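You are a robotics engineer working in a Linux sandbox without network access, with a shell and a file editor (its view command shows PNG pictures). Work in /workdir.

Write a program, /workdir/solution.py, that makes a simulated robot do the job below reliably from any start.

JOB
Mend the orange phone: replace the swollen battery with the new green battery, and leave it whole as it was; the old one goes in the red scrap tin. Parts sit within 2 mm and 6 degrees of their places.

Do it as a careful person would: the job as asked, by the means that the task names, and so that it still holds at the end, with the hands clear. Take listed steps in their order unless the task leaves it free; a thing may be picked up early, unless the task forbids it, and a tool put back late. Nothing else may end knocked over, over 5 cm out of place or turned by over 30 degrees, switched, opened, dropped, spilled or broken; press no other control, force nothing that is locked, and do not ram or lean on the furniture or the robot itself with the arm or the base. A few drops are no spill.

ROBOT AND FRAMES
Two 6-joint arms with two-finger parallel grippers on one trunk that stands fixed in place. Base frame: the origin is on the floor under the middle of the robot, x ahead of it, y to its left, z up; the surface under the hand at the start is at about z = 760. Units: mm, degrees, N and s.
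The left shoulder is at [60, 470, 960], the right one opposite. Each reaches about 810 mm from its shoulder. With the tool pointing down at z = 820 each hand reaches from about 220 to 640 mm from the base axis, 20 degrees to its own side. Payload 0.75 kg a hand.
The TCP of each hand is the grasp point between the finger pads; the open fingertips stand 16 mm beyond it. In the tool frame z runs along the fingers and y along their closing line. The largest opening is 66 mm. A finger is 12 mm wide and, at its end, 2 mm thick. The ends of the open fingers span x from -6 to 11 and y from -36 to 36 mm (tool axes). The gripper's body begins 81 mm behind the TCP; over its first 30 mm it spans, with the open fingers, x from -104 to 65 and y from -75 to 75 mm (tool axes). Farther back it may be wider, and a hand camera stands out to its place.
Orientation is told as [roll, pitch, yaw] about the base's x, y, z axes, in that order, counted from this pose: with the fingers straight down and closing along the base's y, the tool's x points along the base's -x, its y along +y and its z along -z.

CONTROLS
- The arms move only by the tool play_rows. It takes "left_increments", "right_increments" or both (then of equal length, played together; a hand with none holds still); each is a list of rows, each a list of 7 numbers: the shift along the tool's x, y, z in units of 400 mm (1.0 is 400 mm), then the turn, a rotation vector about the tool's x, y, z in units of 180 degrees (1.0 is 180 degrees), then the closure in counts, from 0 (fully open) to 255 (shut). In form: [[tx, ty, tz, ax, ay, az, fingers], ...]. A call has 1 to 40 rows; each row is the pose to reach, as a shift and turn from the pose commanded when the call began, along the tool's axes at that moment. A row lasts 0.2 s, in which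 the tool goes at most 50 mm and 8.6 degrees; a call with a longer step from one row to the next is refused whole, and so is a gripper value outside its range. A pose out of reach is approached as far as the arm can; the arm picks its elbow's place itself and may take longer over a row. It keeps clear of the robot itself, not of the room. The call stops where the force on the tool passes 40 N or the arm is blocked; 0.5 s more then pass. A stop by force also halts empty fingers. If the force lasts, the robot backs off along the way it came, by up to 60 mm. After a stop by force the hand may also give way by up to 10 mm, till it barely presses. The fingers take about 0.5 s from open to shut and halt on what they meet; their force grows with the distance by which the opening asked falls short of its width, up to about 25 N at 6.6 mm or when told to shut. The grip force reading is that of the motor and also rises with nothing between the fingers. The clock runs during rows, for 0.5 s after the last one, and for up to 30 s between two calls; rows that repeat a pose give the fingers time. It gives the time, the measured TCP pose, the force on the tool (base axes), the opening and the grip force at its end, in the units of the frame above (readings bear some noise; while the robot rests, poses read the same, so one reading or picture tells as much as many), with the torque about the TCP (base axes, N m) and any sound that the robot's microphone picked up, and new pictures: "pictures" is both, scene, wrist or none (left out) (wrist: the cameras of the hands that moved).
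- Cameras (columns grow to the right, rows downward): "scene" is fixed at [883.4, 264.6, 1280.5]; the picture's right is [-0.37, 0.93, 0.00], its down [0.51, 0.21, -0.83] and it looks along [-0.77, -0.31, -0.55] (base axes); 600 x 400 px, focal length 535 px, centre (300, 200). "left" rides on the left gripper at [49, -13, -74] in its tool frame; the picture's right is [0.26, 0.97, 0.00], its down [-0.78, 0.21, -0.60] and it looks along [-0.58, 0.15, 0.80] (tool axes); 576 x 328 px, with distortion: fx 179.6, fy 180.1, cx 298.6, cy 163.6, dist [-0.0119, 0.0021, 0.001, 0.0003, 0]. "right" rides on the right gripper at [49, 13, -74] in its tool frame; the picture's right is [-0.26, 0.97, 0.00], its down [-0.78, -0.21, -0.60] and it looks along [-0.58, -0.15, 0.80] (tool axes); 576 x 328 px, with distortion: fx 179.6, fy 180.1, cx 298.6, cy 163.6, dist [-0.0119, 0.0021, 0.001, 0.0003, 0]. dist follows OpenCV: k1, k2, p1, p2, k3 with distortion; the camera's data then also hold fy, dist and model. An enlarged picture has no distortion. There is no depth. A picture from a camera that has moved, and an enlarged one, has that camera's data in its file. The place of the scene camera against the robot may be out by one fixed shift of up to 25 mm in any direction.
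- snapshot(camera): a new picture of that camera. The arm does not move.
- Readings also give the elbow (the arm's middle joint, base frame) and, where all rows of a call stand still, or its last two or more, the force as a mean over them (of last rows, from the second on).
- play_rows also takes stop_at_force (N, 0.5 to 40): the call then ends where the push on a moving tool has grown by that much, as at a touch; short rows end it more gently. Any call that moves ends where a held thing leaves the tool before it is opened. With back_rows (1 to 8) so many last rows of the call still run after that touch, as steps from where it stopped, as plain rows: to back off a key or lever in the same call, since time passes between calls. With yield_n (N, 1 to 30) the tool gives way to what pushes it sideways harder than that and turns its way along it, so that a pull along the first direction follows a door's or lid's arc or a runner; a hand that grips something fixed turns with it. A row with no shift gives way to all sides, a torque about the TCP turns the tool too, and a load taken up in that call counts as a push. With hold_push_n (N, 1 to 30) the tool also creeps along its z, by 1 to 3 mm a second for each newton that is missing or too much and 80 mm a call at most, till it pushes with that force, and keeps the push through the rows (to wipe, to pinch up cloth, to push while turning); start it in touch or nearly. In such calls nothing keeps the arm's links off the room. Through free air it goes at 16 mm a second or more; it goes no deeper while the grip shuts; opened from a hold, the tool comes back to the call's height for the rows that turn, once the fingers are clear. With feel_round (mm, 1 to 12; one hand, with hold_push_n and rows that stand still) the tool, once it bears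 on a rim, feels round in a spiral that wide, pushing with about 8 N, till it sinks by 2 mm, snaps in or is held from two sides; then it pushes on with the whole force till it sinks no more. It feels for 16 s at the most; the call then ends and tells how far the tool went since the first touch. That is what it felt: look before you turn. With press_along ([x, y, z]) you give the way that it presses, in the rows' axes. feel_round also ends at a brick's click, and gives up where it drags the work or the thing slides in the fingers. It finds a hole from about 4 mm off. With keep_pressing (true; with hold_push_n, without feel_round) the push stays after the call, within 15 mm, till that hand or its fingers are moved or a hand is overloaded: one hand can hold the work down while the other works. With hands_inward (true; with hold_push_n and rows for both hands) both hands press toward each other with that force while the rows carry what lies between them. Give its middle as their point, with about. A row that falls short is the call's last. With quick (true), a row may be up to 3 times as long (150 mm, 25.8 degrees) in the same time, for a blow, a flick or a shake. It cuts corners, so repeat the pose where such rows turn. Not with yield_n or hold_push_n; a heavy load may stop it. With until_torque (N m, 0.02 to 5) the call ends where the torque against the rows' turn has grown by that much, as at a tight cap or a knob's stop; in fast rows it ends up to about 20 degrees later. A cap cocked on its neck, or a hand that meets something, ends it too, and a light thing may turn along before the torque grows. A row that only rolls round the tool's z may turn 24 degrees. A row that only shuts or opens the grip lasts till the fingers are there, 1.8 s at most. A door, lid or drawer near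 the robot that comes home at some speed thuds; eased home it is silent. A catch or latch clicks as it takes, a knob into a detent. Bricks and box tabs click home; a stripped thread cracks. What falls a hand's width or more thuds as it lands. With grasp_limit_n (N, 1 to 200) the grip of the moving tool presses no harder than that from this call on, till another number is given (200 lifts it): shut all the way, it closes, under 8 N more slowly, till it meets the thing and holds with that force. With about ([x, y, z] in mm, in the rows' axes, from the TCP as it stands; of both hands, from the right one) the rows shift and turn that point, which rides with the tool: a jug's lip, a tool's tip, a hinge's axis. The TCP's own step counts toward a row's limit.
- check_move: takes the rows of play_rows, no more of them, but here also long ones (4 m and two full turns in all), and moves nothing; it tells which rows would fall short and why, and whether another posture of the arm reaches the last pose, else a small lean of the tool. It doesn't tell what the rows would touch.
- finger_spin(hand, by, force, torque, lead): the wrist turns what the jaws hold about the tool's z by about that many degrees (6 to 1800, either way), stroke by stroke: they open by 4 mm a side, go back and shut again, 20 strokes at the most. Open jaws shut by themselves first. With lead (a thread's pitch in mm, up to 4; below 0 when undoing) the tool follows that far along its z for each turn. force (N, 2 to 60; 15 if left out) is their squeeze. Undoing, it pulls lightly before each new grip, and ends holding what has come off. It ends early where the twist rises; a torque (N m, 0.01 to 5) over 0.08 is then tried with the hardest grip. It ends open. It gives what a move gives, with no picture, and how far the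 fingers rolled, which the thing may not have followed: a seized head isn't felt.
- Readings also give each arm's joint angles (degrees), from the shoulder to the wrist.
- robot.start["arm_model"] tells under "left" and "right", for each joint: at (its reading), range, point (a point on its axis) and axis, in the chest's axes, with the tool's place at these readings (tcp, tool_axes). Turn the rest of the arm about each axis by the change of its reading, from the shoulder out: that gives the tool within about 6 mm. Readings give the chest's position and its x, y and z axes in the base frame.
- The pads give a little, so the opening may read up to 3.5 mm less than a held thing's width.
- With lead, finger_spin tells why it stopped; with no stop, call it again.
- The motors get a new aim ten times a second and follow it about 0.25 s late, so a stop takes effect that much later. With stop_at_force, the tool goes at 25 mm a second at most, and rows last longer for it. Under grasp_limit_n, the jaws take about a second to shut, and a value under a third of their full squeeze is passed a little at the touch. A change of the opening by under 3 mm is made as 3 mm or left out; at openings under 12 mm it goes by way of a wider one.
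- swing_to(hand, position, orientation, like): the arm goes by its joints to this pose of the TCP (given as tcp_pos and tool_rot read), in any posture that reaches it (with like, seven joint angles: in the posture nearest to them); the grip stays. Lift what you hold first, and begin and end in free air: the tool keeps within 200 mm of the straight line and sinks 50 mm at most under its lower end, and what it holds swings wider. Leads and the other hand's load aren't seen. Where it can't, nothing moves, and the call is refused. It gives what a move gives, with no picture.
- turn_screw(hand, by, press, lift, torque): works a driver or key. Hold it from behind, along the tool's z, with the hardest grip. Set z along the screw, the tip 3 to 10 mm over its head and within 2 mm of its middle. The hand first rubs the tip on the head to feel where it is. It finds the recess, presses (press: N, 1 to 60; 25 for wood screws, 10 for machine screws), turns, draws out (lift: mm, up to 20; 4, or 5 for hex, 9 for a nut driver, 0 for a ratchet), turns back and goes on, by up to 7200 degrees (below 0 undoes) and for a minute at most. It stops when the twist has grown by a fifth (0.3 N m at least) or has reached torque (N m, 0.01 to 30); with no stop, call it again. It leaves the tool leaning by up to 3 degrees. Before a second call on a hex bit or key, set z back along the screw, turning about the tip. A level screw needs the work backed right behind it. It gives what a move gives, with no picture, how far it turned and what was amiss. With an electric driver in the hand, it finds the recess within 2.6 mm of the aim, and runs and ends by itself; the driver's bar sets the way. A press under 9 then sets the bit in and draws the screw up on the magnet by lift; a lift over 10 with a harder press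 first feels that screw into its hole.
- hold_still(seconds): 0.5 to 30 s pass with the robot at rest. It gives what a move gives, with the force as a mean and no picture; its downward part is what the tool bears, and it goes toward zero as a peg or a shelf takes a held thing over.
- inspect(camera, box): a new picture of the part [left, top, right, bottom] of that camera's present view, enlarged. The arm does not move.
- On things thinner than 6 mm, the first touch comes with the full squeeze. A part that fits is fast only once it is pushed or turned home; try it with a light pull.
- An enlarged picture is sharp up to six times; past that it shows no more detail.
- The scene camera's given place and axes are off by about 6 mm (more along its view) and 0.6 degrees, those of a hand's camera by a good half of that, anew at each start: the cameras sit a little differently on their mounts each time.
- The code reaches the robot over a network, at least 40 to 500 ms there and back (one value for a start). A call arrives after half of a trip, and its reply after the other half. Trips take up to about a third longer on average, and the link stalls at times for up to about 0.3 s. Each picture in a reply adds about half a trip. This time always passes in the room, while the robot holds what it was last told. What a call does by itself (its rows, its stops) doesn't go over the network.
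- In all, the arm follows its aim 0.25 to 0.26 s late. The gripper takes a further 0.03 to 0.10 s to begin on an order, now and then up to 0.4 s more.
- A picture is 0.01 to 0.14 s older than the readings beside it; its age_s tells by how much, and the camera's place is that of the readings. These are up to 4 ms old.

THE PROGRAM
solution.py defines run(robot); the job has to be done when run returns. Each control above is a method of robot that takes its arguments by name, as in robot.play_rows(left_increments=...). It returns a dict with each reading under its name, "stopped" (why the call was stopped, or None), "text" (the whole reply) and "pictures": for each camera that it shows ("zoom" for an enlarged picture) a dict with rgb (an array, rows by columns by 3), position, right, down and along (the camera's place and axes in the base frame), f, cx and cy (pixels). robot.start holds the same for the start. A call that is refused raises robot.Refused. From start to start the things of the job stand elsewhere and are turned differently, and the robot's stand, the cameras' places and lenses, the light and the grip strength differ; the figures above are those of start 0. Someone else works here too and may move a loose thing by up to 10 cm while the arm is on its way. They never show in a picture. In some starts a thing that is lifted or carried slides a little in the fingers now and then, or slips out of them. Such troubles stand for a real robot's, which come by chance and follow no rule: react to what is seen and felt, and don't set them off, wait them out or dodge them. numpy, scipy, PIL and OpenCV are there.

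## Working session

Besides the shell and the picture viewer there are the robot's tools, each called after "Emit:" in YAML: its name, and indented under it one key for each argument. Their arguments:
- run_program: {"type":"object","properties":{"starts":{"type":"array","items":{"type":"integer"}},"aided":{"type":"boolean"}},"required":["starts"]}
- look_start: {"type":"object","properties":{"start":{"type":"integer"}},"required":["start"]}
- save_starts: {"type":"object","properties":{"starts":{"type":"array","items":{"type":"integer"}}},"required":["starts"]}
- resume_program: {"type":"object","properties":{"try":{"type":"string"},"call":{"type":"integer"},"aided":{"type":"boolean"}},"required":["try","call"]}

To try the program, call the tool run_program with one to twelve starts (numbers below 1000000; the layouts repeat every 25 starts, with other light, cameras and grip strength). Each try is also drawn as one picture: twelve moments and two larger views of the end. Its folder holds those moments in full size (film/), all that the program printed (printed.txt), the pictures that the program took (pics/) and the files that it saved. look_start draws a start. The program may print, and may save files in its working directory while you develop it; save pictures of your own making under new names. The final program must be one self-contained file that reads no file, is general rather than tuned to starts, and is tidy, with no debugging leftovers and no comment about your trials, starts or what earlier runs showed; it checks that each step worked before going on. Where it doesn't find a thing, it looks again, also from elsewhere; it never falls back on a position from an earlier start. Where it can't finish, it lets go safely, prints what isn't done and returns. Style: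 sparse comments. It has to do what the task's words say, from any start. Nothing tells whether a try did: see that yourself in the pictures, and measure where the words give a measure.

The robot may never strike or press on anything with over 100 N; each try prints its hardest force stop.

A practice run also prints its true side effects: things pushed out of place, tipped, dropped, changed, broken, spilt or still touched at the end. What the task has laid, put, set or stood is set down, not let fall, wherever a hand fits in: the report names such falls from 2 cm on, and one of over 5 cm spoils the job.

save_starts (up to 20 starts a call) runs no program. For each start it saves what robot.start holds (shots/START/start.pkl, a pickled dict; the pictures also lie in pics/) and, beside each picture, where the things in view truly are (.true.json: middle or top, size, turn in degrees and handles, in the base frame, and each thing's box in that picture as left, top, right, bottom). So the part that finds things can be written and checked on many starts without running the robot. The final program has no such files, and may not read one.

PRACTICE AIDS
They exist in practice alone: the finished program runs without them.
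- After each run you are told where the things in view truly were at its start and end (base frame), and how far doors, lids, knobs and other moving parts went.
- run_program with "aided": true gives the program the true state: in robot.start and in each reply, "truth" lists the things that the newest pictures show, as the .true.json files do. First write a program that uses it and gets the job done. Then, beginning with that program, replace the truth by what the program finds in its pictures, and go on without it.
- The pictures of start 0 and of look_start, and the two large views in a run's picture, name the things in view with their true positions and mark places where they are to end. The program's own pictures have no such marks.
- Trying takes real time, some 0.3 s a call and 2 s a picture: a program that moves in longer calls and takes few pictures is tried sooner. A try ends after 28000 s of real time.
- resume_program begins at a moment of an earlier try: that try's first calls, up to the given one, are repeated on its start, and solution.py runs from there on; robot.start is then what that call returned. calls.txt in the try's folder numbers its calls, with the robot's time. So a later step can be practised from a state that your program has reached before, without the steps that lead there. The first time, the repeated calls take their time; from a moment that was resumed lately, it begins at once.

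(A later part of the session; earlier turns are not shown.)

Emit:
run_program:
  starts: [6,7,10,11,12,13,14,15]
  aided: true

```text
start 6: the program ran to its end; ended at 330 s after 267 calls; force stops 0; side effects: none; picture: runs/042_start6/film.png
truly, at the start (base frame, mm): orange phone middle [345.0, 34.0, 767.0], turned -99.0 degrees; new green battery middle [451.0, -84.0, 779.0], turned -80.0 degrees; orange battery door middle [330.0, 36.0, 772.0], turned -99.0 degrees; red scrap tin top [417.0, 211.0, 764.0], turned 151.0 degrees; battery rest middle [451.0, -84.0, 768.0], turned -80.0 degrees; red scrap tin middle [417.0, 211.0, 771.0], turned 151.0 degrees; star screwdriver middle [612.0, -102.0, 765.0], turned 1.0 degrees; cross-head screwdriver middle [612.0, -130.0, 765.0], turned -2.0 degrees; flat screwdriver middle [612.0, -74.0, 765.0], turned 4.0 degrees; plastic pry tool middle [610.0, -35.0, 762.0], turned 2.0 degrees; cleaning brush middle [620.0, -195.0, 768.0], turned 0.0 degrees; scrap circuit board middle [613.0, 155.0, 765.0], turned -87.0 degrees; scrap tray middle [610.0, 210.0, 775.0], turned -87.0 degrees; scrap circuit board middle [610.0, 211.0, 765.0], turned -87.0 degrees; scrap circuit board middle [607.0, 267.0, 765.0], turned -87.0 degrees; small steel dish middle [650.0, -275.0, 774.0], turned -90.0 degrees
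truly, at the end (base frame, mm): orange phone middle [346.0, 31.0, 767.0], turned -100.0 degrees; orange battery door middle [331.0, 33.0, 772.0], turned -99.0 degrees; swollen battery middle [410.0, 216.0, 767.0], turned 89.0 degrees; red scrap tin top [417.0, 211.0, 764.0], turned 151.0 degrees; red scrap tin middle [417.0, 211.0, 771.0], turned 151.0 degrees; battery rest middle [451.0, -84.0, 768.0], turned -80.0 degrees; scrap tray middle [610.0, 210.0, 775.0], turned -87.0 degrees; scrap circuit board middle [607.0, 267.0, 765.0], turned -87.0 degrees; scrap circuit board middle [613.0, 155.0, 765.0], turned -87.0 degrees; cleaning brush middle [620.0, -195.0, 768.0], turned 0.0 degrees; cross-head screwdriver middle [612.0, -130.0, 765.0], turned -2.0 degrees; black test lead plug middle [595.0, -474.0, 797.0], turned -90.0 degrees; star screwdriver middle [612.0, -102.0, 765.0], turned 1.0 degrees; small steel dish middle [650.0, -275.0, 774.0], turned -90.0 degrees; flat screwdriver middle [612.0, -74.0, 765.0], turned 4.0 degrees; black test lead middle [660.0, -382.0, 765.0]
truly, parts that move: multimeter dial turns from 0 (shut) to 100 (open) degrees: 0 at the start, 0 to 0 on the way, 0 at the end
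Done.

start 7: the program ran to its end; ended at 441 s after 317 calls; force stops 0; side effects: none; picture: runs/042_start7/film.png
truly, at the start (base frame, mm): orange phone middle [330.0, 47.0, 767.0], turned -75.0 degrees; new green battery middle [466.0, -98.0, 779.0], turned -114.0 degrees; orange battery door middle [315.0, 43.0, 772.0], turned -75.0 degrees; red scrap tin top [469.0, 219.0, 764.0], turned -84.0 degrees; battery rest middle [466.0, -98.0, 768.0], turned -114.0 degrees; red scrap tin middle [469.0, 219.0, 771.0], turned -84.0 degrees; flat screwdriver middle [612.0, -74.0, 765.0], turned 4.0 degrees; star screwdriver middle [612.0, -102.0, 765.0], turned 1.0 degrees; cross-head screwdriver middle [612.0, -130.0, 765.0], turned -2.0 degrees; plastic pry tool middle [610.0, -35.0, 762.0], turned 2.0 degrees; cleaning brush middle [620.0, -195.0, 768.0], turned 0.0 degrees; scrap circuit board middle [607.0, 267.0, 765.0], turned -87.0 degrees; scrap tray middle [610.0, 210.0, 775.0], turned -87.0 degrees; scrap circuit board middle [610.0, 211.0, 765.0], turned -87.0 degrees; scrap circuit board middle [613.0, 155.0, 765.0], turned -87.0 degrees; small steel dish middle [650.0, -275.0, 774.0], turned -90.0 degrees
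truly, at the end (base frame, mm): orange phone middle [330.0, 47.0, 767.0], turned -75.0 degrees; orange battery door middle [315.0, 43.0, 772.0], turned -76.0 degrees; swollen battery middle [463.0, 218.0, 767.0], turned 127.0 degrees; red scrap tin top [469.0, 219.0, 764.0], turned -84.0 degrees; battery rest middle [466.0, -98.0, 768.0], turned -114.0 degrees; red scrap tin middle [469.0, 219.0, 771.0], turned -84.0 degrees; cleaning brush middle [620.0, -195.0, 768.0], turned 0.0 degrees; cross-head screwdriver middle [612.0, -130.0, 765.0], turned -2.0 degrees; scrap tray middle [610.0, 210.0, 775.0], turned -87.0 degrees; scrap circuit board middle [610.0, 211.0, 765.0], turned -87.0 degrees; scrap circuit board middle [607.0, 267.0, 765.0], turned -87.0 degrees; black test lead plug middle [595.0, -474.0, 797.0], turned -90.0 degrees; star screwdriver middle [612.0, -102.0, 765.0], turned 1.0 degrees; scrap circuit board middle [613.0, 155.0, 765.0], turned -87.0 degrees; small steel dish middle [650.0, -275.0, 774.0], turned -90.0 degrees; red test lead plug middle [595.0, -506.0, 797.0], turned -90.0 degrees
truly, parts that move: multimeter dial turns from 0 (shut) to 100 (open) degrees: 0 at the start, 0 to 0 on the way, 0 at the end; kitchen scale tare button slides from 0 (shut) to 2 (open) mm: -0 at the start, -0 to -0 on the way, -0 at the end
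Trouble: the door lies elsewhere
Done.

start 10: the program ran to its end; ended at 327 s after 274 calls; force stops 0; side effects: none; picture: runs/042_start10/film.png
truly, at the start (base frame, mm): orange phone middle [422.0, 70.0, 767.0], turned -136.0 degrees; new green battery middle [393.0, -68.0, 779.0], turned -70.0 degrees; orange battery door middle [411.0, 81.0, 772.0], turned -136.0 degrees; red scrap tin top [433.0, 219.0, 764.0], turned -81.0 degrees; battery rest middle [393.0, -68.0, 768.0], turned -70.0 degrees; red scrap tin middle [433.0, 219.0, 771.0], turned -81.0 degrees; flat screwdriver middle [612.0, -74.0, 765.0], turned 4.0 degrees; star screwdriver middle [612.0, -102.0, 765.0], turned 1.0 degrees; cross-head screwdriver middle [612.0, -130.0, 765.0], turned -2.0 degrees; plastic pry tool middle [610.0, -35.0, 762.0], turned 2.0 degrees; scrap circuit board middle [607.0, 267.0, 765.0], turned -87.0 degrees; scrap tray middle [610.0, 210.0, 775.0], turned -87.0 degrees; scrap circuit board middle [610.0, 211.0, 765.0], turned -87.0 degrees; cleaning brush middle [620.0, -195.0, 768.0], turned 0.0 degrees; small steel dish middle [650.0, -275.0, 774.0], turned -90.0 degrees
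truly, at the end (base frame, mm): orange phone middle [421.0, 66.0, 767.0], turned -136.0 degrees; orange battery door middle [411.0, 77.0, 772.0], turned -137.0 degrees; swollen battery middle [453.0, 216.0, 776.0], turned 100.0 degrees; red scrap tin top [433.0, 219.0, 764.0], turned -81.0 degrees; red scrap tin middle [433.0, 219.0, 771.0], turned -81.0 degrees; battery rest middle [393.0, -68.0, 768.0], turned -70.0 degrees; scrap circuit board middle [607.0, 267.0, 765.0], turned -87.0 degrees; scrap tray middle [610.0, 210.0, 775.0], turned -87.0 degrees; scrap circuit board middle [610.0, 211.0, 765.0], turned -87.0 degrees; cleaning brush middle [620.0, -195.0, 768.0], turned 0.0 degrees; cross-head screwdriver middle [612.0, -130.0, 765.0], turned -2.0 degrees; scrap circuit board middle [613.0, 155.0, 765.0], turned -87.0 degrees; black test lead plug middle [595.0, -474.0, 797.0], turned -90.0 degrees; star screwdriver middle [612.0, -102.0, 765.0], turned 1.0 degrees; small steel dish middle [650.0, -275.0, 774.0], turned -90.0 degrees; red test lead plug middle [595.0, -506.0, 797.0], turned -90.0 degrees
truly, parts that move: multimeter dial turns from 0 (shut) to 100 (open) degrees: 0 at the start, 0 to 0 on the way, 0 at the end; kitchen scale tare button slides from 0 (shut) to 2 (open) mm: -0 at the start, -0 to -0 on the way, -0 at the end
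Done.

start 11: the program ran to its end; ended at 762 s after 493 calls; force stops 0; side effects: none; picture: runs/042_start11/film.png
truly, at the start (base frame, mm): orange phone middle [343.0, 28.0, 767.0], turned -81.0 degrees; new green battery middle [438.0, -91.0, 779.0], turned -102.0 degrees; orange battery door middle [328.0, 25.0, 772.0], turned -81.0 degrees; red scrap tin top [387.0, 179.0, 764.0], turned -176.0 degrees; red scrap tin middle [387.0, 179.0, 771.0], turned -176.0 degrees; battery rest middle [438.0, -91.0, 768.0], turned -102.0 degrees; scrap tray middle [610.0, 210.0, 775.0], turned -87.0 degrees; scrap circuit board middle [610.0, 211.0, 765.0], turned -87.0 degrees; scrap circuit board middle [613.0, 155.0, 765.0], turned -87.0 degrees; scrap circuit board middle [607.0, 267.0, 765.0], turned -87.0 degrees; star screwdriver middle [612.0, -102.0, 765.0], turned 1.0 degrees; cross-head screwdriver middle [612.0, -130.0, 765.0], turned -2.0 degrees; flat screwdriver middle [612.0, -74.0, 765.0], turned 4.0 degrees; plastic pry tool middle [610.0, -35.0, 762.0], turned 2.0 degrees; cleaning brush middle [620.0, -195.0, 768.0], turned 0.0 degrees; kitchen scale tare button middle [764.0, 145.0, 779.0], slid to -0.0 (shut 0.0, open 2.0)
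truly, at the end (base frame, mm): orange phone middle [340.0, 86.0, 767.0], turned -58.0 degrees; new green battery middle [332.0, 81.0, 769.0], turned -59.0 degrees; orange battery door middle [426.0, 47.0, 762.0], turned -178.0 degrees; swollen battery middle [381.0, 190.0, 767.0], turned 93.0 degrees; red scrap tin top [388.0, 182.0, 764.0], turned -177.0 degrees; red scrap tin middle [388.0, 182.0, 771.0], turned -177.0 degrees; battery rest middle [438.0, -91.0, 768.0], turned -102.0 degrees; cleaning brush middle [620.0, -195.0, 768.0], turned 0.0 degrees; cross-head screwdriver middle [612.0, -130.0, 765.0], turned -2.0 degrees; star screwdriver middle [612.0, -102.0, 765.0], turned 1.0 degrees; flat screwdriver middle [612.0, -74.0, 765.0], turned 4.0 degrees; small steel dish middle [650.0, -275.0, 774.0], turned -90.0 degrees; scrap circuit board middle [607.0, 267.0, 765.0], turned -87.0 degrees; scrap tray middle [610.0, 210.0, 775.0], turned -87.0 degrees; scrap circuit board middle [610.0, 211.0, 765.0], turned -87.0 degrees; lid middle [780.0, -275.0, 878.0], turned -90.0 degrees
truly, parts that move: kitchen scale tare button slides from 0 (shut) to 2 (open) mm: -0 at the start, -0 to -0 on the way, -0 at the end
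Trouble: the new battery did not snap in
Trouble: the phone is not where it was
Trouble: the phone is not where it was
Trouble: the phone is not where it was
Trouble: the phone is not where it was
Trouble: the phone is not where it was
Trouble: the phone is not where it was
Trouble: the phone is not where it was
Trouble: the phone is not where it was
Not done: fit the new battery, refit the door, put the phone back

start 12: the program ran to its end; ended at 411 s after 296 calls; force stops 0; side effects: none; picture: runs/042_start12/film.png
truly, at the start (base frame, mm): orange phone middle [419.0, 60.0, 767.0], turned -68.0 degrees; new green battery middle [393.0, -43.0, 779.0], turned -67.0 degrees; orange battery door middle [405.0, 54.0, 772.0], turned -68.0 degrees; red scrap tin top [410.0, 190.0, 764.0], turned 164.0 degrees; battery rest middle [393.0, -43.0, 768.0], turned -67.0 degrees; star screwdriver middle [612.0, -102.0, 765.0], turned 1.0 degrees; flat screwdriver middle [612.0, -74.0, 765.0], turned 4.0 degrees; cross-head screwdriver middle [612.0, -130.0, 765.0], turned -2.0 degrees; red scrap tin middle [410.0, 190.0, 771.0], turned 164.0 degrees; plastic pry tool middle [610.0, -35.0, 762.0], turned 2.0 degrees; cleaning brush middle [620.0, -195.0, 768.0], turned 0.0 degrees; scrap circuit board middle [607.0, 267.0, 765.0], turned -87.0 degrees; scrap tray middle [610.0, 210.0, 775.0], turned -87.0 degrees; scrap circuit board middle [610.0, 211.0, 765.0], turned -87.0 degrees; small steel dish middle [650.0, -275.0, 774.0], turned -90.0 degrees; scrap circuit board middle [613.0, 155.0, 765.0], turned -87.0 degrees
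truly, at the end (base frame, mm): orange phone middle [418.0, 59.0, 767.0], turned -68.0 degrees; orange battery door middle [404.0, 53.0, 771.0], turned -69.0 degrees; swollen battery middle [417.0, 186.0, 767.0], turned 103.0 degrees; red scrap tin top [410.0, 190.0, 764.0], turned 164.0 degrees; red scrap tin middle [410.0, 190.0, 771.0], turned 164.0 degrees; battery rest middle [393.0, -43.0, 768.0], turned -67.0 degrees; scrap circuit board middle [607.0, 267.0, 765.0], turned -87.0 degrees; scrap tray middle [610.0, 210.0, 775.0], turned -87.0 degrees; scrap circuit board middle [610.0, 211.0, 765.0], turned -87.0 degrees; cleaning brush middle [620.0, -195.0, 768.0], turned 0.0 degrees; cross-head screwdriver middle [612.0, -130.0, 765.0], turned -2.0 degrees; black test lead plug middle [595.0, -474.0, 797.0], turned -90.0 degrees; scrap circuit board middle [613.0, 155.0, 765.0], turned -87.0 degrees; star screwdriver middle [612.0, -102.0, 765.0], turned 1.0 degrees; small steel dish middle [650.0, -275.0, 774.0], turned -90.0 degrees; red test lead plug middle [595.0, -506.0, 797.0], turned -90.0 degrees
truly, parts that move: kitchen scale tare button slides from 0 (shut) to 2 (open) mm: -0 at the start, -0 to -0 on the way, -0 at the end
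Done.

start 13: the program ran to its end; ended at 417 s after 327 calls; force stops 0; side effects: none; picture: runs/042_start13/film.png
truly, at the start (base frame, mm): orange phone middle [416.0, 51.0, 767.0], turned -75.0 degrees; new green battery middle [458.0, -59.0, 779.0], turned -68.0 degrees; orange battery door middle [401.0, 47.0, 772.0], turned -75.0 degrees; red scrap tin top [452.0, 196.0, 764.0], turned 21.0 degrees; battery rest middle [458.0, -59.0, 768.0], turned -68.0 degrees; red scrap tin middle [452.0, 196.0, 771.0], turned 21.0 degrees; scrap circuit board middle [607.0, 267.0, 765.0], turned -87.0 degrees; scrap tray middle [610.0, 210.0, 775.0], turned -87.0 degrees; scrap circuit board middle [610.0, 211.0, 765.0], turned -87.0 degrees; scrap circuit board middle [613.0, 155.0, 765.0], turned -87.0 degrees; flat screwdriver middle [612.0, -74.0, 765.0], turned 4.0 degrees; star screwdriver middle [612.0, -102.0, 765.0], turned 1.0 degrees; cross-head screwdriver middle [612.0, -130.0, 765.0], turned -2.0 degrees; plastic pry tool middle [610.0, -35.0, 762.0], turned 2.0 degrees; cleaning brush middle [620.0, -195.0, 768.0], turned 0.0 degrees; kitchen scale tare button middle [764.0, 145.0, 779.0], slid to -0.0 (shut 0.0, open 2.0)
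truly, at the end (base frame, mm): orange phone middle [419.0, 48.0, 767.0], turned -76.0 degrees; orange battery door middle [404.0, 44.0, 772.0], turned -75.0 degrees; swollen battery middle [465.0, 191.0, 767.0], turned 146.0 degrees; red scrap tin top [452.0, 196.0, 764.0], turned 21.0 degrees; red scrap tin middle [452.0, 196.0, 771.0], turned 21.0 degrees; battery rest middle [458.0, -59.0, 768.0], turned -68.0 degrees; scrap tray middle [610.0, 210.0, 775.0], turned -87.0 degrees; scrap circuit board middle [610.0, 211.0, 765.0], turned -87.0 degrees; scrap circuit board middle [607.0, 267.0, 765.0], turned -87.0 degrees; cross-head screwdriver middle [612.0, -130.0, 765.0], turned -2.0 degrees; cleaning brush middle [620.0, -195.0, 768.0], turned 0.0 degrees; scrap circuit board middle [613.0, 155.0, 765.0], turned -87.0 degrees; star screwdriver middle [612.0, -102.0, 765.0], turned 1.0 degrees; flat screwdriver middle [612.0, -74.0, 765.0], turned 4.0 degrees; small steel dish middle [650.0, -275.0, 774.0], turned -90.0 degrees; plastic pry tool middle [610.0, -35.0, 762.0], turned 2.0 degrees
truly, parts that move: kitchen scale tare button slides from 0 (shut) to 2 (open) mm: -0 at the start, -0 to -0 on the way, -0 at the end
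Done.

start 14: the program ran to its end; ended at 389 s after 281 calls; force stops 0; side effects: none; picture: runs/042_start14/film.png
truly, at the start (base frame, mm): orange phone middle [395.0, 55.0, 767.0], turned -80.0 degrees; new green battery middle [382.0, -97.0, 779.0], turned -101.0 degrees; orange battery door middle [380.0, 52.0, 772.0], turned -80.0 degrees; red scrap tin top [461.0, 210.0, 764.0], turned -101.0 degrees; red scrap tin middle [461.0, 210.0, 771.0], turned -101.0 degrees; battery rest middle [382.0, -97.0, 768.0], turned -101.0 degrees; scrap tray middle [610.0, 210.0, 775.0], turned -87.0 degrees; scrap circuit board middle [610.0, 211.0, 765.0], turned -87.0 degrees; scrap circuit board middle [607.0, 267.0, 765.0], turned -87.0 degrees; scrap circuit board middle [613.0, 155.0, 765.0], turned -87.0 degrees; flat screwdriver middle [612.0, -74.0, 765.0], turned 4.0 degrees; star screwdriver middle [612.0, -102.0, 765.0], turned 1.0 degrees; cross-head screwdriver middle [612.0, -130.0, 765.0], turned -2.0 degrees
truly, at the end (base frame, mm): orange phone middle [397.0, 52.0, 767.0], turned -80.0 degrees; orange battery door middle [382.0, 50.0, 772.0], turned -79.0 degrees; swollen battery middle [460.0, 214.0, 767.0], turned 113.0 degrees; red scrap tin top [461.0, 210.0, 764.0], turned -101.0 degrees; battery rest middle [382.0, -97.0, 768.0], turned -101.0 degrees; red scrap tin middle [461.0, 210.0, 771.0], turned -101.0 degrees; cross-head screwdriver middle [612.0, -130.0, 765.0], turned -2.0 degrees; scrap circuit board middle [607.0, 267.0, 765.0], turned -87.0 degrees; cleaning brush middle [620.0, -195.0, 768.0], turned 0.0 degrees; star screwdriver middle [612.0, -102.0, 765.0], turned 1.0 degrees; scrap tray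 middle [610.0, 210.0, 775.0], turned -87.0 degrees; scrap circuit board middle [610.0, 211.0, 765.0], turned -87.0 degrees; flat screwdriver middle [612.0, -74.0, 765.0], turned 4.0 degrees; scrap circuit board middle [613.0, 155.0, 765.0], turned -87.0 degrees; small steel dish middle [650.0, -275.0, 774.0], turned -90.0 degrees; plastic pry tool middle [610.0, -35.0, 762.0], turned 2.0 degrees
truly, parts that move: kitchen scale tare button slides from 0 (shut) to 2 (open) mm: -0 at the start, -0 to -0 on the way, -0 at the end
Done.

start 15: the program ran to its end; ended at 797 s after 586 calls; force stops 0; side effects: none; picture: runs/042_start15/film.png
truly, at the start (base frame, mm): orange phone middle [348.0, 165.0, 767.0], turned -75.0 degrees; new green battery middle [305.0, 15.0, 779.0], turned -112.0 degrees; orange battery door middle [334.0, 161.0, 772.0], turned -75.0 degrees; red scrap tin top [388.0, 311.0, 764.0], turned -89.0 degrees; battery rest middle [305.0, 15.0, 768.0], turned -112.0 degrees; red scrap tin middle [388.0, 311.0, 771.0], turned -89.0 degrees; scrap circuit board middle [557.0, 317.0, 765.0], turned -87.0 degrees; scrap tray middle [560.0, 260.0, 775.0], turned -87.0 degrees; scrap circuit board middle [560.0, 261.0, 765.0], turned -87.0 degrees; flat screwdriver middle [562.0, -24.0, 765.0], turned 4.0 degrees; star screwdriver middle [562.0, -52.0, 765.0], turned 1.0 degrees; scrap circuit board middle [563.0, 205.0, 765.0], turned -87.0 degrees; cross-head screwdriver middle [562.0, -80.0, 765.0], turned -2.0 degrees; plastic pry tool middle [560.0, 15.0, 762.0], turned 2.0 degrees; cleaning brush middle [570.0, -145.0, 768.0], turned 0.0 degrees
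truly, at the end (base frame, mm): orange phone middle [414.0, 83.0, 767.0], turned 174.0 degrees; new green battery middle [415.0, 93.0, 769.0], turned 174.0 degrees; orange battery door middle [315.0, 153.0, 762.0], turned 170.0 degrees; swollen battery middle [391.0, 309.0, 767.0], turned 91.0 degrees; red scrap tin top [388.0, 311.0, 764.0], turned -89.0 degrees; red scrap tin middle [388.0, 311.0, 771.0], turned -89.0 degrees; scrap tray middle [560.0, 260.0, 775.0], turned -87.0 degrees; scrap circuit board middle [557.0, 317.0, 765.0], turned -87.0 degrees; scrap circuit board middle [560.0, 261.0, 765.0], turned -87.0 degrees; scrap circuit board middle [563.0, 205.0, 765.0], turned -87.0 degrees; black test lead plug middle [545.0, -424.0, 797.0], turned -90.0 degrees; red test lead plug middle [545.0, -456.0, 797.0], turned -90.0 degrees; battery rest middle [305.0, 15.0, 768.0], turned -112.0 degrees; cleaning brush middle [570.0, -145.0, 768.0], turned 0.0 degrees; small steel dish middle [600.0, -225.0, 774.0], turned -90.0 degrees; black test lead middle [610.0, -332.0, 765.0]
truly, parts that move: kitchen scale tare button slides from 0 (shut) to 2 (open) mm: -0 at the start, -0 to -0 on the way, -0 at the end
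Trouble: the phone is not where it was
Trouble: the phone is not where it was
Trouble: the phone is not where it was
Trouble: the phone is not where it was
Trouble: the phone is not where it was
Trouble: the phone is not where it was
Trouble: the phone is not where it was
Trouble: the phone is not where it was
Trouble: the phone is not where it was
Not done: refit the door, put the phone back
```

```bash
cd /workdir && sed -n '/== put the swollen/,/== fit the new/p' runs/042_start10/log.txt | cut -c1-200 | tail -22; echo; sed -n '/== fit the new/,$p' runs/042_start11/log.txt | cut -c1-200 | head -100
```

```text
   right skew [ 0.8 -1.1 0. ] lift -0.36
   right settled 1 [-0.4 -2. 0.9] [-0.2 -0. 0.1] F [-1. -2. 0.4]
   #104 right zoom phone at [337.9 52.1 760.1 0.1 0.3 -88.3] tip [28.6 -1.8 21. -0.2 31.5 0. ] 1.0
   right settled 2 [ 0.1 0.1 -0.4] [-0.1 0. -0.3] F [-0.1 -0.2 0.7]
   #107 right zoom phone at [338.1 51.4 760.1 0.4 -0. -88.1] tip [29.4 -0.1 2.9 -0.3 32.3 -0.6] 1.0
   #109 right zoom phone at [338.6 52. 760.6 0.4 -0.1 -88.3] tip [29.3 -0.1 2.5 -0.5 32.7 -0.7] 0.99
   #113 left wide old at [339.4 60.1 765.3 -0.2 -0.1 -79.8] tip [ -4.8 1.3 48. -1. 17.3 171.4] [[0.76, 0.95]]
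   #114 left zoom old at [339.4 60.1 765.2 -0.1 0.3 -80. ] tip [ -5.1 1.4 48.1 -0.9 17.7 171.6] 1.0
   left settled 0 [ 1.2 -0.8 2.9] [ 0.5 -0.3 -0.1] F [-0.2 0.1 0.9]
   #116 left zoom old at [340.7 60.9 764.3 0.1 0.5 -79.6] tip [ -2.7 -0.5 14.9 -0.2 17.8 179.6] 1.0
   left settled 4 [ 0.4 -0.4 0.6] [-0.2 -0. -0.2] F [-4. 4. 5.]
   #121 left zoom old at [341.3 61. 764.3 0.3 0.7 -79.6] tip [ -2.4 -0.2 2.4 0.2 18.4 179.8] 1.0
   #123 left zoom old at [341.4 60.9 764.3 0.5 0.8 -79.6] tip [ -2.2 0.1 2.5 0.2 18.4 179.8] 1.0
#124 t153.6 left at [341.1  63.3 766.9] lag [ -1.5   2.  -14.4] F [-1.5  0.1  3.3] q [ 49.4  32.  101.7  25.6  31.7 129.6] aim [-0.  -0.5 -0.1  0.3 -0.  -0.1] open 32.8 ['heard: pop']
   pull 24.56 [ 1. -1.1 -1.8] holder [339.9 22.7 762.7] [-0.2 1.4 19.1] -1
   #133 left held old at [ 390.7 291.8 795.8 -0. -0.2 -140.1] tip [ -2.2 -0.1 2.3 -0. 18.2 179.9] 0.85
   #133 left wide tin at [450. 212. 760. 0. 0. -75.] tip [-93.4 -34.7 38.2 0. 18.4 114.8] [[0.64, 0.8], [0.56, 0.8], [0.49, 0.8], [0.49, 0.8], [0.43, 0.8]]
   #136 left held old at [ 450.3 211.2 796. -0.1 -0. -164.9] tip [ -2.2 0.1 2.4 0. 18.1 179.7] 0.76
   left lowered 2 [ 0.8 -0.5 22. -0.1 -0.3 -0.1] F [-2.4 1.6 8.9]
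   #144 left wide old at [ 453.5 210.6 767.4 0.2 0.1 -166.9] tip [ -2.8 -1.2 48.4 0.4 17.7 -178.1] [[0.9, 0.84], [0.76, 0.57]]
   #145 left zoom old at [ 453.4 210.7 767.9 0.5 0.1 -166.7] tip [ -2.9 -0.8 47.8 0.8 17.8 -178.2] 0.74
== fit the new battery  (call 146, t 189.3)

== fit the new battery  (call 157, t 251.5)
   truth: phone [351, 30, 767] y-88 t0 | new [438, -91, 779] y-12 t0 | door [426, 47, 762] y-88 t0 | old [380, 187, 767] y184 t0
CHECKPOINT stepfitbattery 157
   fetch new battery right [ 0. 0. 2.5 0. 10. 0. ] 0.55
   #160 right wide new at [439.6 -96.5 778.6 0. 0.2 -7.1] tip [-1.8 5. 45.4 -0.1 9.8 -5.8] [[0.89, 0.99], [0.64, 0.54], [0.66, 0.49]]
   #161 right zoom new at [439.4 -96.4 778.6 0.3 0.6 -6.9] tip [-2. 5.2 45.4 -0.3 9.3 -6. ] 0.96
   right settled 1 [-0.8 0.8 -0.8] [ 0.1 0.2 -0. ] F [1.3 1.2 1.1]
   #164 right zoom new at [439.5 -97.1 779.3 0.6 0.7 -6.5] tip [-1. 1.5 9.6 -0.2 10.1 -0.5] 0.92
   right settled 1 [-0.8 0.4 -0.2] [-0.1 0.2 -0. ] F [0.8 0.3 0.8]
   #166 right zoom new at [439.4 -97. 779.4 0.7 0.9 -6.5] tip [-0.7 0.3 2.1 -0.3 10. -0.1] 0.96
   #168 right zoom new at [439.5 -96.7 779.4 0.8 1. -6.4] tip [-0.7 0. 1.8 -0.4 10. -0.2] 0.99
   #171 right held new at [421.7 7.1 795.9 -0.2 0.1 -81.9] tip [-0.9 0.1 2. -0. 10. 0.1] 0.93
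   #171 right wide phone at [351.6 20.9 760.8 -1.1 -0.2 -83.8] tip [20.5 67.6 38.3 0.9 10.2 2.2] [[0.51, 1.0]]
   #172 right held new at [421.7 7.2 795.9 -0.2 0. -81.9] tip [-0.8 0.1 2.1 -0. 10. 0.1] 0.93
   #172 right zoom phone at [351.6 21. 760.7 -1. -0.3 -83.7] tip [20.8 67.6 38.4 0.8 10.3 2.1] 0.99
   right settled 1 [0.6 0.3 0.3] [-0.2 0.2 -0.1] F [0.4 0.9 1.7]
   #177 right held new at [351.2 30.5 776.6 -1.3 -0.3 -84. ] tip [-0.8 -0. 1.9 -0. 9.8 0.4] 0.93
   #177 right zoom phone at [354.5 25.6 760.5 -0.8 -0.1 -83.4] tip [-6. -2.9 17.9 -0.5 9.6 -0.4] 1.0
   right settled 3 [-0.3 0.5 -0. ] [-0.1 0. -0.1] F [ 1.3 0.8 -0.8]
   #181 right held new at [353.9 35.9 771.1 -0.8 0.2 -83.4] tip [-0.8 0. 1.7 -0. 9.5 0.3] 0.93
   #181 right zoom phone at [354.5 25.4 760.3 -0.7 -0.1 -83.5] tip [-11.2 0.4 12.6 -0.1 9.7 0.3] 0.99
   right lowered 4 [ 0.5 1.2 3.7 0.2 -0.1 -0.2] F [-2.1 -1.4 6.1]
   #187 right held new at [353.9 36.5 767.5 -0.5 0.3 -83.7] tip [-0.8 0. 1.8 -0. 9.4 0.3] 0.93
   #187 right zoom phone at [354.9 27. 761.4 -0.6 -0. -83.5] tip [-10.4 0. 7.9 0.1 9.7 0.1] 0.98
   misfit [ 0.4 0. -0.4 0.1 0.3 -0.2]
   press [354. 37.2 768.7] [-1.4 -2.5 7.9] 0
   press [354. 37.1 768.5] [-0.1 -0.9 11.9] 0
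   press [354.1 37.1 768.5] [ 0.3 0.2 16.7] 0
   press [354.1 37.1 768.5] [-0.5 -0.5 19.1] 0
   press [354.2 37. 768.5] [ 0.9 0.9 19.7] 0
   press [354.2 36.9 768.4] [ 1. 1. 23.9] 0
   press [354.3 36.8 768.3] [-0.3 0.1 25.4] 0
   press [354.4 36.7 768. ] [-0.1 -0.5 29.4] 0
   #200 right held new at [356.8 39.3 766.3 -0.4 0.6 -84.3] tip [-2.6 -0.3 48. 0.1 9. 1.3] 0.94
   #200 right zoom phone at [357.8 29.8 760.2 -0.5 -0.2 -84.1] tip [-11.6 -0.4 54.1 0.3 9.7 1.1] 1.0
   misfit [ 0.4 -0. -0.4 0.1 0.8 -0.2]
   right settled 0 [ 0.5 -0.4 1.5] [-0.3 0.2 -0.1] F [-1.7 -1. 1. ]
   right lowered 6 [ 0.5 1.7 7.8 0.3 -0.2 0.1] F [0.3 0. 6.9]
   press [357.1 44.8 773.2] [ 0.1 -0.6 12.7] 0
   press [357.2 44.7 773.2] [ 0.6 -0.1 13.8] 0
   press [357.2 44.7 773.2] [ 0.6 -0.1 16.9] 0
   press [357.3 44.6 773.2] [ 0.5 -0.1 23.2] 0
   press [357.4 44.5 773.1] [ 2.3 2.5 26.7] 0
   press [357.4 44.4 773.2] [ 1.2 1.7 24.1] 0
   press [357.5 44.3 773.2] [ 0.8 0.8 27.6] 0
   press [357.6 44.2 773.3] [ 2.8 3.4 32.9] 0
Trouble: the new battery did not snap in
   at call 220 [('left', array([300.1, 280.3, 964.8]), 65.8, array([ 2.3, -1.8, -0. ])), ('right', array([359.5,  47.9, 822.5]), 65.9, array([ 1.6,  2.8, -1.7]))]
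   truth: phone [355, 35, 767] y-88 t0 | new [354, 45, 769] y-89 t0 | door [426, 47, 762] y-88 t0 | old [380, 187, 767] y184 t0
   fetch new battery left [0. 0. 1.6 0. 0. 0. ] 0.1
   #224 left wide new at [355.8 43.5 766. 0. 0.2 -91.5] tip [ 2.2 1. 45. -0. 0.7 7.3] [[1.1, 0.97], [0.81, 0.53]]
   #225 left zoom new at [355.7 43.7 765.8 -0.3 -0.1 -91.7] tip [ 2.6 0.8 45.2 0.4 0.9 7.4] 0.91
   left settled 1 [-0.8 -1.1 -1.7] [ 0.2 0. -0. ] F [ 0.2 -0.6 1.7]
   #228 left zoom new at [355.3 43.3 766.9 -0.3 0. -92. ] tip [-1.2 -0.7 8.3 -0.1 0.2 0.2] 0.92
   left settled 1 [-0.8 0.1 -0.1] [ 0.1 -0. 0.2] F [-0.8 1.8 1.1]
   #230 left zoom new at [355.3 43.4 766.6 -0.2 -0.1 -92. ] tip [-0.7 0.1 1.8 -0. 0.2 0.2] 0.95
   #232 left zoom new at [356. 43.4 766.4 -0.2 0. -92. ] tip [-0.4 -0.2 1.5 -0.2 -0.2 0.2] 0.93
   #235 left held new at [311.4 -10.2 793.8 0.1 0.4 -84.4] tip [-0.6 -0.2 1.5 -0. -0.3 0.4] 0.79
   #235 left wide phone NOT FOUND []
Trouble: the phone is not where it was
   at call 235 [('left', array([311.2,  -9.7, 795.3]), 32.8, array([-1.9,  5.2, -0.6])), ('right', array([ 440., -220., 1065.]), 65.9, array([ 0.9,  0.1, -1.3]))]
   truth: phone [312, -18, 794] y-81 t1 | new [310, -8, 796] y-81 t1 | door [426, 47, 762] y-88 t0 | old [380, 187, 767] y184 t0
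   #240 left held new at [301.2 -20.5 799.4 0.6 0. -84.4] tip [-0.4 -0.1 1.4 -0. -0.5 0.1] 0.98
   left lowered 0 [ 0.3 -0.3 18.5 0.1 -0.1 -0. ] F [-1.7 4. 8.7]
   #246 left wide new at [300.9 -21.4 765.9 0.4 0.1 -84.4] tip [-1.7 0.3 48.5 0.2 -0.5 -0.2] [[1.08, 0.98], [0.83, 0.41]]
   #247 left zoom new at [300.8 -20.9 766.2 0.3 0.1 -84.3] tip [-1.1 0.3 48.2 0.3 -0.4 -0.3] 0.85
   #249 scene phone MOVED to [297. -33.1 765.1 1.4 -0.8 -81.3] from [357.8 29.8 760.2 -0.5 -0.2 -84.1] [[0.75, 0.95]]
   fetch new battery left [ 0. 0. 2.5 0. -10. 0. ] 0.3
   #251 left wide new at [299.9 -21.1 766. 0. -0.1 -84.5] tip [-0.8 0.2 46.1 0.7 -9.4 -0.1] [[1.11, 0.85], [0.83, 0.47]]
   #252 left zoom new at [299.9 -21. 765.7 0.3 0.1 -84.6] tip [-0.9 0.4 46.4 0.4 -9.7 0. ] 0.99
   left settled 0 [-1.2 -0.1 2. ] [ 0.4 -0.3 -0.2] F [-0.9 -1. 1.6]
   #254 left zoom new at [299.1 -21.1 766.1 0.3 0.1 -84.9] tip [-1.1 0.7 12.8 0.4 -9.6 0. ] 0.92
   left settled 11 [-0.9 0. -0.7] [ 0.4 -0.1 0.1] F [-0.7 1.2 1.4]
   #266 left zoom new at [298.6 -19.9 765.7 0.2 -0. -84.9] tip [ 0.3 0.3 2.2 0.2 -9.6 -0. ] 0.88
   #268 left zoom new at [299. -20. 765.9 0.1 0. -85.1] tip [ 0.5 -0.2 2. -0. -9.8 0. ] 0.87
   #271 left held new at [371.8 -9.1 792.8 -0.1 0.1 -81.4] tip [ 0.2 -0.3 2.1 0. -9.5 0.2] 0.79
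   #271 left wide phone NOT FOUND []
Trouble: the phone is not where it was
   at call 271 [('left', array([371.5,  -9.4, 794.9]), 32.8, array([-3.7,  5.4, -1.3])), ('right', array([ 440.1, -220.1, 1065.2]), 65.9, array([ 0.7,  0.5, -1.8]))]
   truth: phone [374, -17, 794] y-78 t0 | new [372, -7, 797] y-78 t0 | door [426, 47, 762] y-88 t0 | old [380, 187, 767] y184 t0
   #276 left held new at [330. 78.9 799. -0.1 0.1 -21.2] tip [ 0.6 -0.1 1.7 0. -10. 0.1] 0.73
   left lowered 1 [ 0.7 -0.6 19.1 -0.2 -0.3 -0.1] F [-0.4 0.5 11.5]
   #283 left wide new at [332.7 79.7 765.7 0.1 0.6 -21.2] tip [ 0.1 -1.5 52.8 -0.3 -11.6 0.1] [[0.68, 0.83]]
   #284 left zoom new at [331.7 80. 766. -0.2 -0.2 -21.5] tip [ 2. -1.7 52.5 -0.1 -10.8 0.4] 0.92
   #286 scene phone MOVED to [336.4 76.7 764.6 0.4 -0.6 -17.5] from [298.9 -31.1 760.2 0. 0. -81.3] [[0.65, 0.88]]
   hunt phone 280.0 -70.0 [[0.32, 0.84]]
   fetch new battery left [ 0. 0. 3.3 0. 20. 0. ] 0.22
   #291 left wide new at [331.7 83.7 765.5 0.1 0.3 -20.8] tip [-1.5 -2.9 45.9 -0. 19.8 -0.8] [[1.12, 0.97], [0.78, 0.54]]
   #292 left zoom new at [331.5 83.7 765. 0.2 0.5 -20.7] tip [-1.4 -2.8 46.5 -0.1 19.6 -0.9] 0.99
   left settled 0 [-0.9 -0.1 2.7] [ 0.2 0.2 -0.3] F [ 0.5 -0.4 1.6]
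   #294 left zoom new at [331.5 84.2 765.3 0.2 0.4 -20.8] tip [-0.7 -0.4 13.6 0.1 20.2 -0.2] 0.99
   left settled 2 [ 0.4 0.4 -0.5] [0.2 0.2 0.1] F [ 0.5 -0.5 1.8]
   #297 left zoom new at [331.7 84. 765.1 0.2 0.3 -20.8] tip [ 0.1 0.5 3.1 0.2 20.4 0.2] 0.99
   #299 left zoom new at [332. 84.5 765.1 0.2 0.3 -20.9] tip [ 0.2 -0. 2.9 0.1 20.3 0.3] 0.97
   #302 left held new at [339.6 31.2 793.5 0.3 0.6 -12.2] tip [ 0.1 -0.1 2.9 -0. 20. 0.1] 0.98
   #302 left wide phone NOT FOUND []
Trouble: the phone is not where it was
   at call 302 [('left', array([339.7,  31.1, 796.4]), 32.8, array([-4.6,  6.7, -0.3])), ('right', array([ 441.2, -220.1, 1059.9]), 65.9, array([-2.4, -2.6, -1.9]))]
   truth: phone [350, 29, 796] y-10 t0 | new [340, 31, 798] y-10 t0 | door [426, 47, 762] y-88 t0 | old [380, 187, 767] y184 t0
   #307 left held new at [330.1 -19.7 794. 0. -0.9 47.3] tip [ 0.2 -0. 3. 0. 20.6 0.3] 0.95
```

```bash
cd /workdir && grep -n "Trouble\|^==" runs/042_start15/log.txt; sed -n '/== refit the door/,$p' runs/042_start15/log.txt | cut -c1-200 | head -70
```

```text
1:== find the things  (call 0, t 0.0)
10:== take off the door  (call 15, t 26.0)
62:== put the swollen battery in the tin  (call 101, t 151.1)
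88:== fit the new battery  (call 162, t 233.9)
135:== refit the door  (call 242, t 323.4)
148:Trouble: the phone is not where it was
165:Trouble: the phone is not where it was
187:Trouble: the phone is not where it was
204:Trouble: the phone is not where it was
224:Trouble: the phone is not where it was
241:Trouble: the phone is not where it was
259:Trouble: the phone is not where it was
276:Trouble: the phone is not where it was
296:Trouble: the phone is not where it was
== refit the door  (call 242, t 323.4)
   truth: phone [414, 83, 767] y264 t0 | new [415, 93, 769] y264 t0 | door [325, 129, 762] y265 t0 | old [391, 309, 767] y181 t0
CHECKPOINT steprefitdoor 242
   fetch door left [ -8. 0. 1.6 0. 10. 180. ] 0.19
   #245 left wide door at [326.1 113. 757.4 0.1 0.3 -90.3] tip [ -12.2 6.1 45.8 0.1 9.4 -179.8] [[0.97, 0.98]]
   #246 left zoom door at [326.1 113. 757.1 -0. 0.3 -90.4] tip [ -12.3 6. 46.2 -0. 9.4 -179.7] 0.99
   left settled 1 [ 1.2 0.7 -0.3] [0.3 0.3 0.2] F [ 0.2 -0.9 1.3]
   #249 left zoom door at [326.9 113.9 757.1 0. 0.6 -90. ] tip [ -8.4 -1.4 10.7 0.3 10. 179.9] 0.92
   left settled 9 [ 0.3 -0.4 -0.5] [ 0. -0. 0.3] F [-0.7 0.7 3.6]
   #259 left zoom door at [327.3 113.8 757. 0.1 0.7 -90. ] tip [ -8.3 -0. 1.2 0. 10.1 -179.8] 1.0
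   #261 left zoom door at [327.3 114. 757. 0.1 0.8 -90. ] tip [ -8.4 0. 1.1 0. 10.1 -179.8] 1.0
   #264 left held door at [338.1 118.6 794.4 0. 0.2 -93.1] tip [ -8.4 0.1 1.1 0. 10.1 -179.7] 0.97
   #264 left wide phone NOT FOUND []
Trouble: the phone is not where it was
   at call 264 [('left', array([338.6, 126.9, 795.5]), 47.1, array([-1.8,  1.9,  0.3])), ('right', array([ 300.2, -280.2,  963.1]), 66.0, array([1.9, 2.3, 0.4]))]
   truth: phone [414, 83, 767] y264 t0 | new [415, 93, 769] y264 t0 | door [338, 134, 799] y263 t0 | old [391, 309, 767] y181 t0
   #269 left held door at [322.9 128.8 797.8 0.5 -0.1 -93.1] tip [ -8.4 0.1 1.1 -0. 9.9 -179.8] 0.95
   left lowered 4 [ 0.2 -0.3 9.2 -0.2 -0. 0.1] F [-1.7 2.6 8.3]
   #279 left wide door at [320.4 129.9 757.7 -0.1 -0.1 -93.9] tip [ -9.2 4.7 59.9 -0.7 9.9 -179.5] [[0.98, 1.0]]
   #280 left zoom door at [320.4 129.8 757.2 -0.1 0.2 -93.8] tip [ -9.5 4.7 60.3 -0.7 10.2 -179.5] 1.0
   fetch door left [ -8. 0. 2.4 0. 20. 180. ] 0.3
   #284 left wide door at [325.4 132.1 759. 0.1 0.4 -93.3] tip [ -7.1 -3.4 43.9 0.1 20.1 179.3] [[0.97, 1.0]]
   #285 left zoom door at [325.4 132. 758.6 0.1 0.6 -93.2] tip [ -7.3 -3.3 44.2 0.1 20.3 179.2] 1.0
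   left settled 1 [ 1.7 -0.9 -1. ] [0.4 0.1 0.2] F [ 0.7 -0.3 0.8]
   #288 left zoom door at [326.3 132.5 758.1 0.3 1. -93. ] tip [ -9.2 0.2 10.5 0.4 20. -179.9] 1.0
   left settled 1 [ 1. 0.4 -0. ] [0. 0.2 0.1] F [-0.1 -0.5 1.1]
   #290 left zoom door at [326.5 132.8 757.9 0.5 1.1 -92.9] tip [ -8.6 -0.6 2.6 0.3 20.1 -179.9] 1.0
   #292 left zoom door at [325.9 132.8 757.6 0.5 1.2 -92.9] tip [ -8.7 0. 2.4 0.3 20.2 -179.9] 0.94
   #295 left held door at [343. 118. 794. -0.2 0.6 -95.7] tip [ -8.6 0. 2.4 0. 20.3 -179.8] 0.91
   #295 left wide phone NOT FOUND []
Trouble: the phone is not where it was
   at call 295 [('left', array([343.9, 126.6, 796.5]), 47.1, array([-1.5,  1.1,  0.6])), ('right', array([ 300.1, -280.3,  963.1]), 66.0, array([2.7, 1.5, 0.3]))]
   truth: phone [414, 83, 767] y264 t0 | new [415, 93, 769] y264 t0 | door [340, 132, 798] y260 t0 | old [391, 309, 767] y181 t0
   #300 left held door at [332.2 120.5 798.4 0.4 0. -95.8] tip [ -8.7 0.1 2.5 0. 20.1 180. ] 0.91
   left lowered 3 [-0.7 -0.4 10.4 -0.1 0.2 -0.1] F [-3.9 3.2 11.9]
   #309 left wide door at [328.1 118.5 759.8 -0.1 -0.2 -96.7] tip [ -7.5 5.5 57.7 -0.6 19.9 -179.9] [[0.97, 0.98]]
   #310 left zoom door at [328.1 118.4 759. -0.1 0.3 -96.9] tip [ -8.1 5.5 58.5 -0.6 20.3 -179.8] 1.0
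   hunt phone 380.0 70.0 []
   hunt phone 380.0 70.0 []
   hunt phone 280.0 70.0 [[0.62, 0.9]]
   fetch door left [ -8. 0. 0.7 0. 0. 180. ] 0.51
   #320 left wide door at [320.4 116.3 755.3 -0.6 -0.1 -97.3] tip [ -12. 7.9 46.6 -0.5 -0.9 -179.5] [[0.96, 0.92]]
   #321 left zoom door at [320.5 116.4 754.9 -0.9 -0.2 -97.5] tip [ -11.9 7.5 47. -0.9 -0.9 -179.4] 0.99
   left settled 1 [ 1.1 -0. -0.2] [0.1 0.3 0.2] F [ 1.6 -2. -1.2]
   #324 left zoom door at [321.8 117.4 755.4 -0.8 0.1 -97.2] tip [ -8. -1. 10.2 0.4 0.2 179.9] 0.93
   left settled 11 [-2.1 -1.7 0.1] [ 0.3 0.1 -0. ] F [ 1.1 -1.3 -1.8]
   #337 left zoom door at [321.4 117.5 755.6 -0.7 0. -97. ] tip [ -5.9 2.1 0.7 -0.2 0.4 179.8] 0.98
   left settled 4 [ 0.5 0.5 -0.1] [ 0. 0.1 -0.3] F [ 2.5 -2.5 -2.5]
   #342 left zoom door at [321.8 117.4 755.6 -0.7 0. -97. ] tip [ -8.5 -0.9 0.6 0.1 -0. 179.7] 0.96
   #344 left zoom door at [320.8 117.5 755.7 -0.5 0.2 -96.8] tip [ -8.6 0. 0.7 0.1 -0. 179.8] 0.95
   #347 left held door at [333.3 96.5 792.7 -0.3 0.9 -93.1] tip [ -8.8 0.1 0.7 0. 0.4 180. ] 0.99
   #347 left wide phone NOT FOUND []
Trouble: the phone is not where it was
   at call 347 [('left', array([333.9, 105.3, 793.5]), 47.1, array([-2.4,  2.9,  0.6])), ('right', array([ 300. , -280.4,  963.1]), 66.0, array([ 2.5,  1.5, -1.2]))]
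   truth: phone [414, 83, 767] y264 t0 | new [415, 93, 769] y264 t0 | door [337, 112, 800] y263 t1 | old [391, 309, 767] y181 t0
   #352 left held door at [322.5 120.5 798.8 0.3 -0.2 -93.1] tip [ -8.8 0. 0.6 0. 0.2 179.9] 0.83
   left lowered 6 [-0.1 -1. 7.5 -0.2 -0.1 0.1] F [-0.3 -0.5 11.3]
   #364 left wide door at [319.1 118.8 755.4 -0.6 -0.2 -93.6] tip [ -11.6 5.5 60.5 -0.9 -0.3 -179.9] [[0.96, 1.0]]
   #365 left zoom door at [319.1 118.8 755. -0.7 -0.2 -93.6] tip [ -11.5 5.3 60.9 -1.1 -0.3 -179.9] 1.0
   fetch door left [ -8. 0. 1.6 0. 10. 180. ] 0.55
   #369 left wide door at [323.6 119.8 757.4 0. 0.4 -93.1] tip [-10.3 -3.2 40.3 1. 9.9 179.8] [[0.98, 1.0]]
   #370 left zoom door at [323.6 119.7 757.1 0. 0.3 -93.2] tip [-10.4 -3.3 40.6 1.1 9.8 179.8] 1.0
   left settled 1 [ 1.3 -0.1 -0.4] [ 0.5 0.2 -0.2] F [ 0.5 -0.7 0.9]
   #373 left zoom door at [324.2 120. 757.1 0.1 0.5 -92.9] tip [ -9. -0.5 10.6 0.3 9.7 179.6] 0.93
   left settled 2 [ 0.3 0.6 -0.4] [0. 0.2 0.3] F [0.1 0.1 1.4]
   #376 left zoom door at [324.6 120.1 757. 0.1 0.7 -92.8] tip [ -8.2 -1. 1.3 0.3 10.1 -179.8] 1.0
   #378 left zoom door at [323.6 120. 756.8 0.2 0.7 -92.8] tip [ -8.2 0. 1.3 0.4 10.2 -179.8] 1.0
   #381 left held door at [344. 118.7 794.7 -0.4 0.5 -95.3] tip [ -8.2 0. 1.4 0. 10.4 -179.8] 0.98
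   #381 left wide phone NOT FOUND []
Trouble: the phone is not where it was
```

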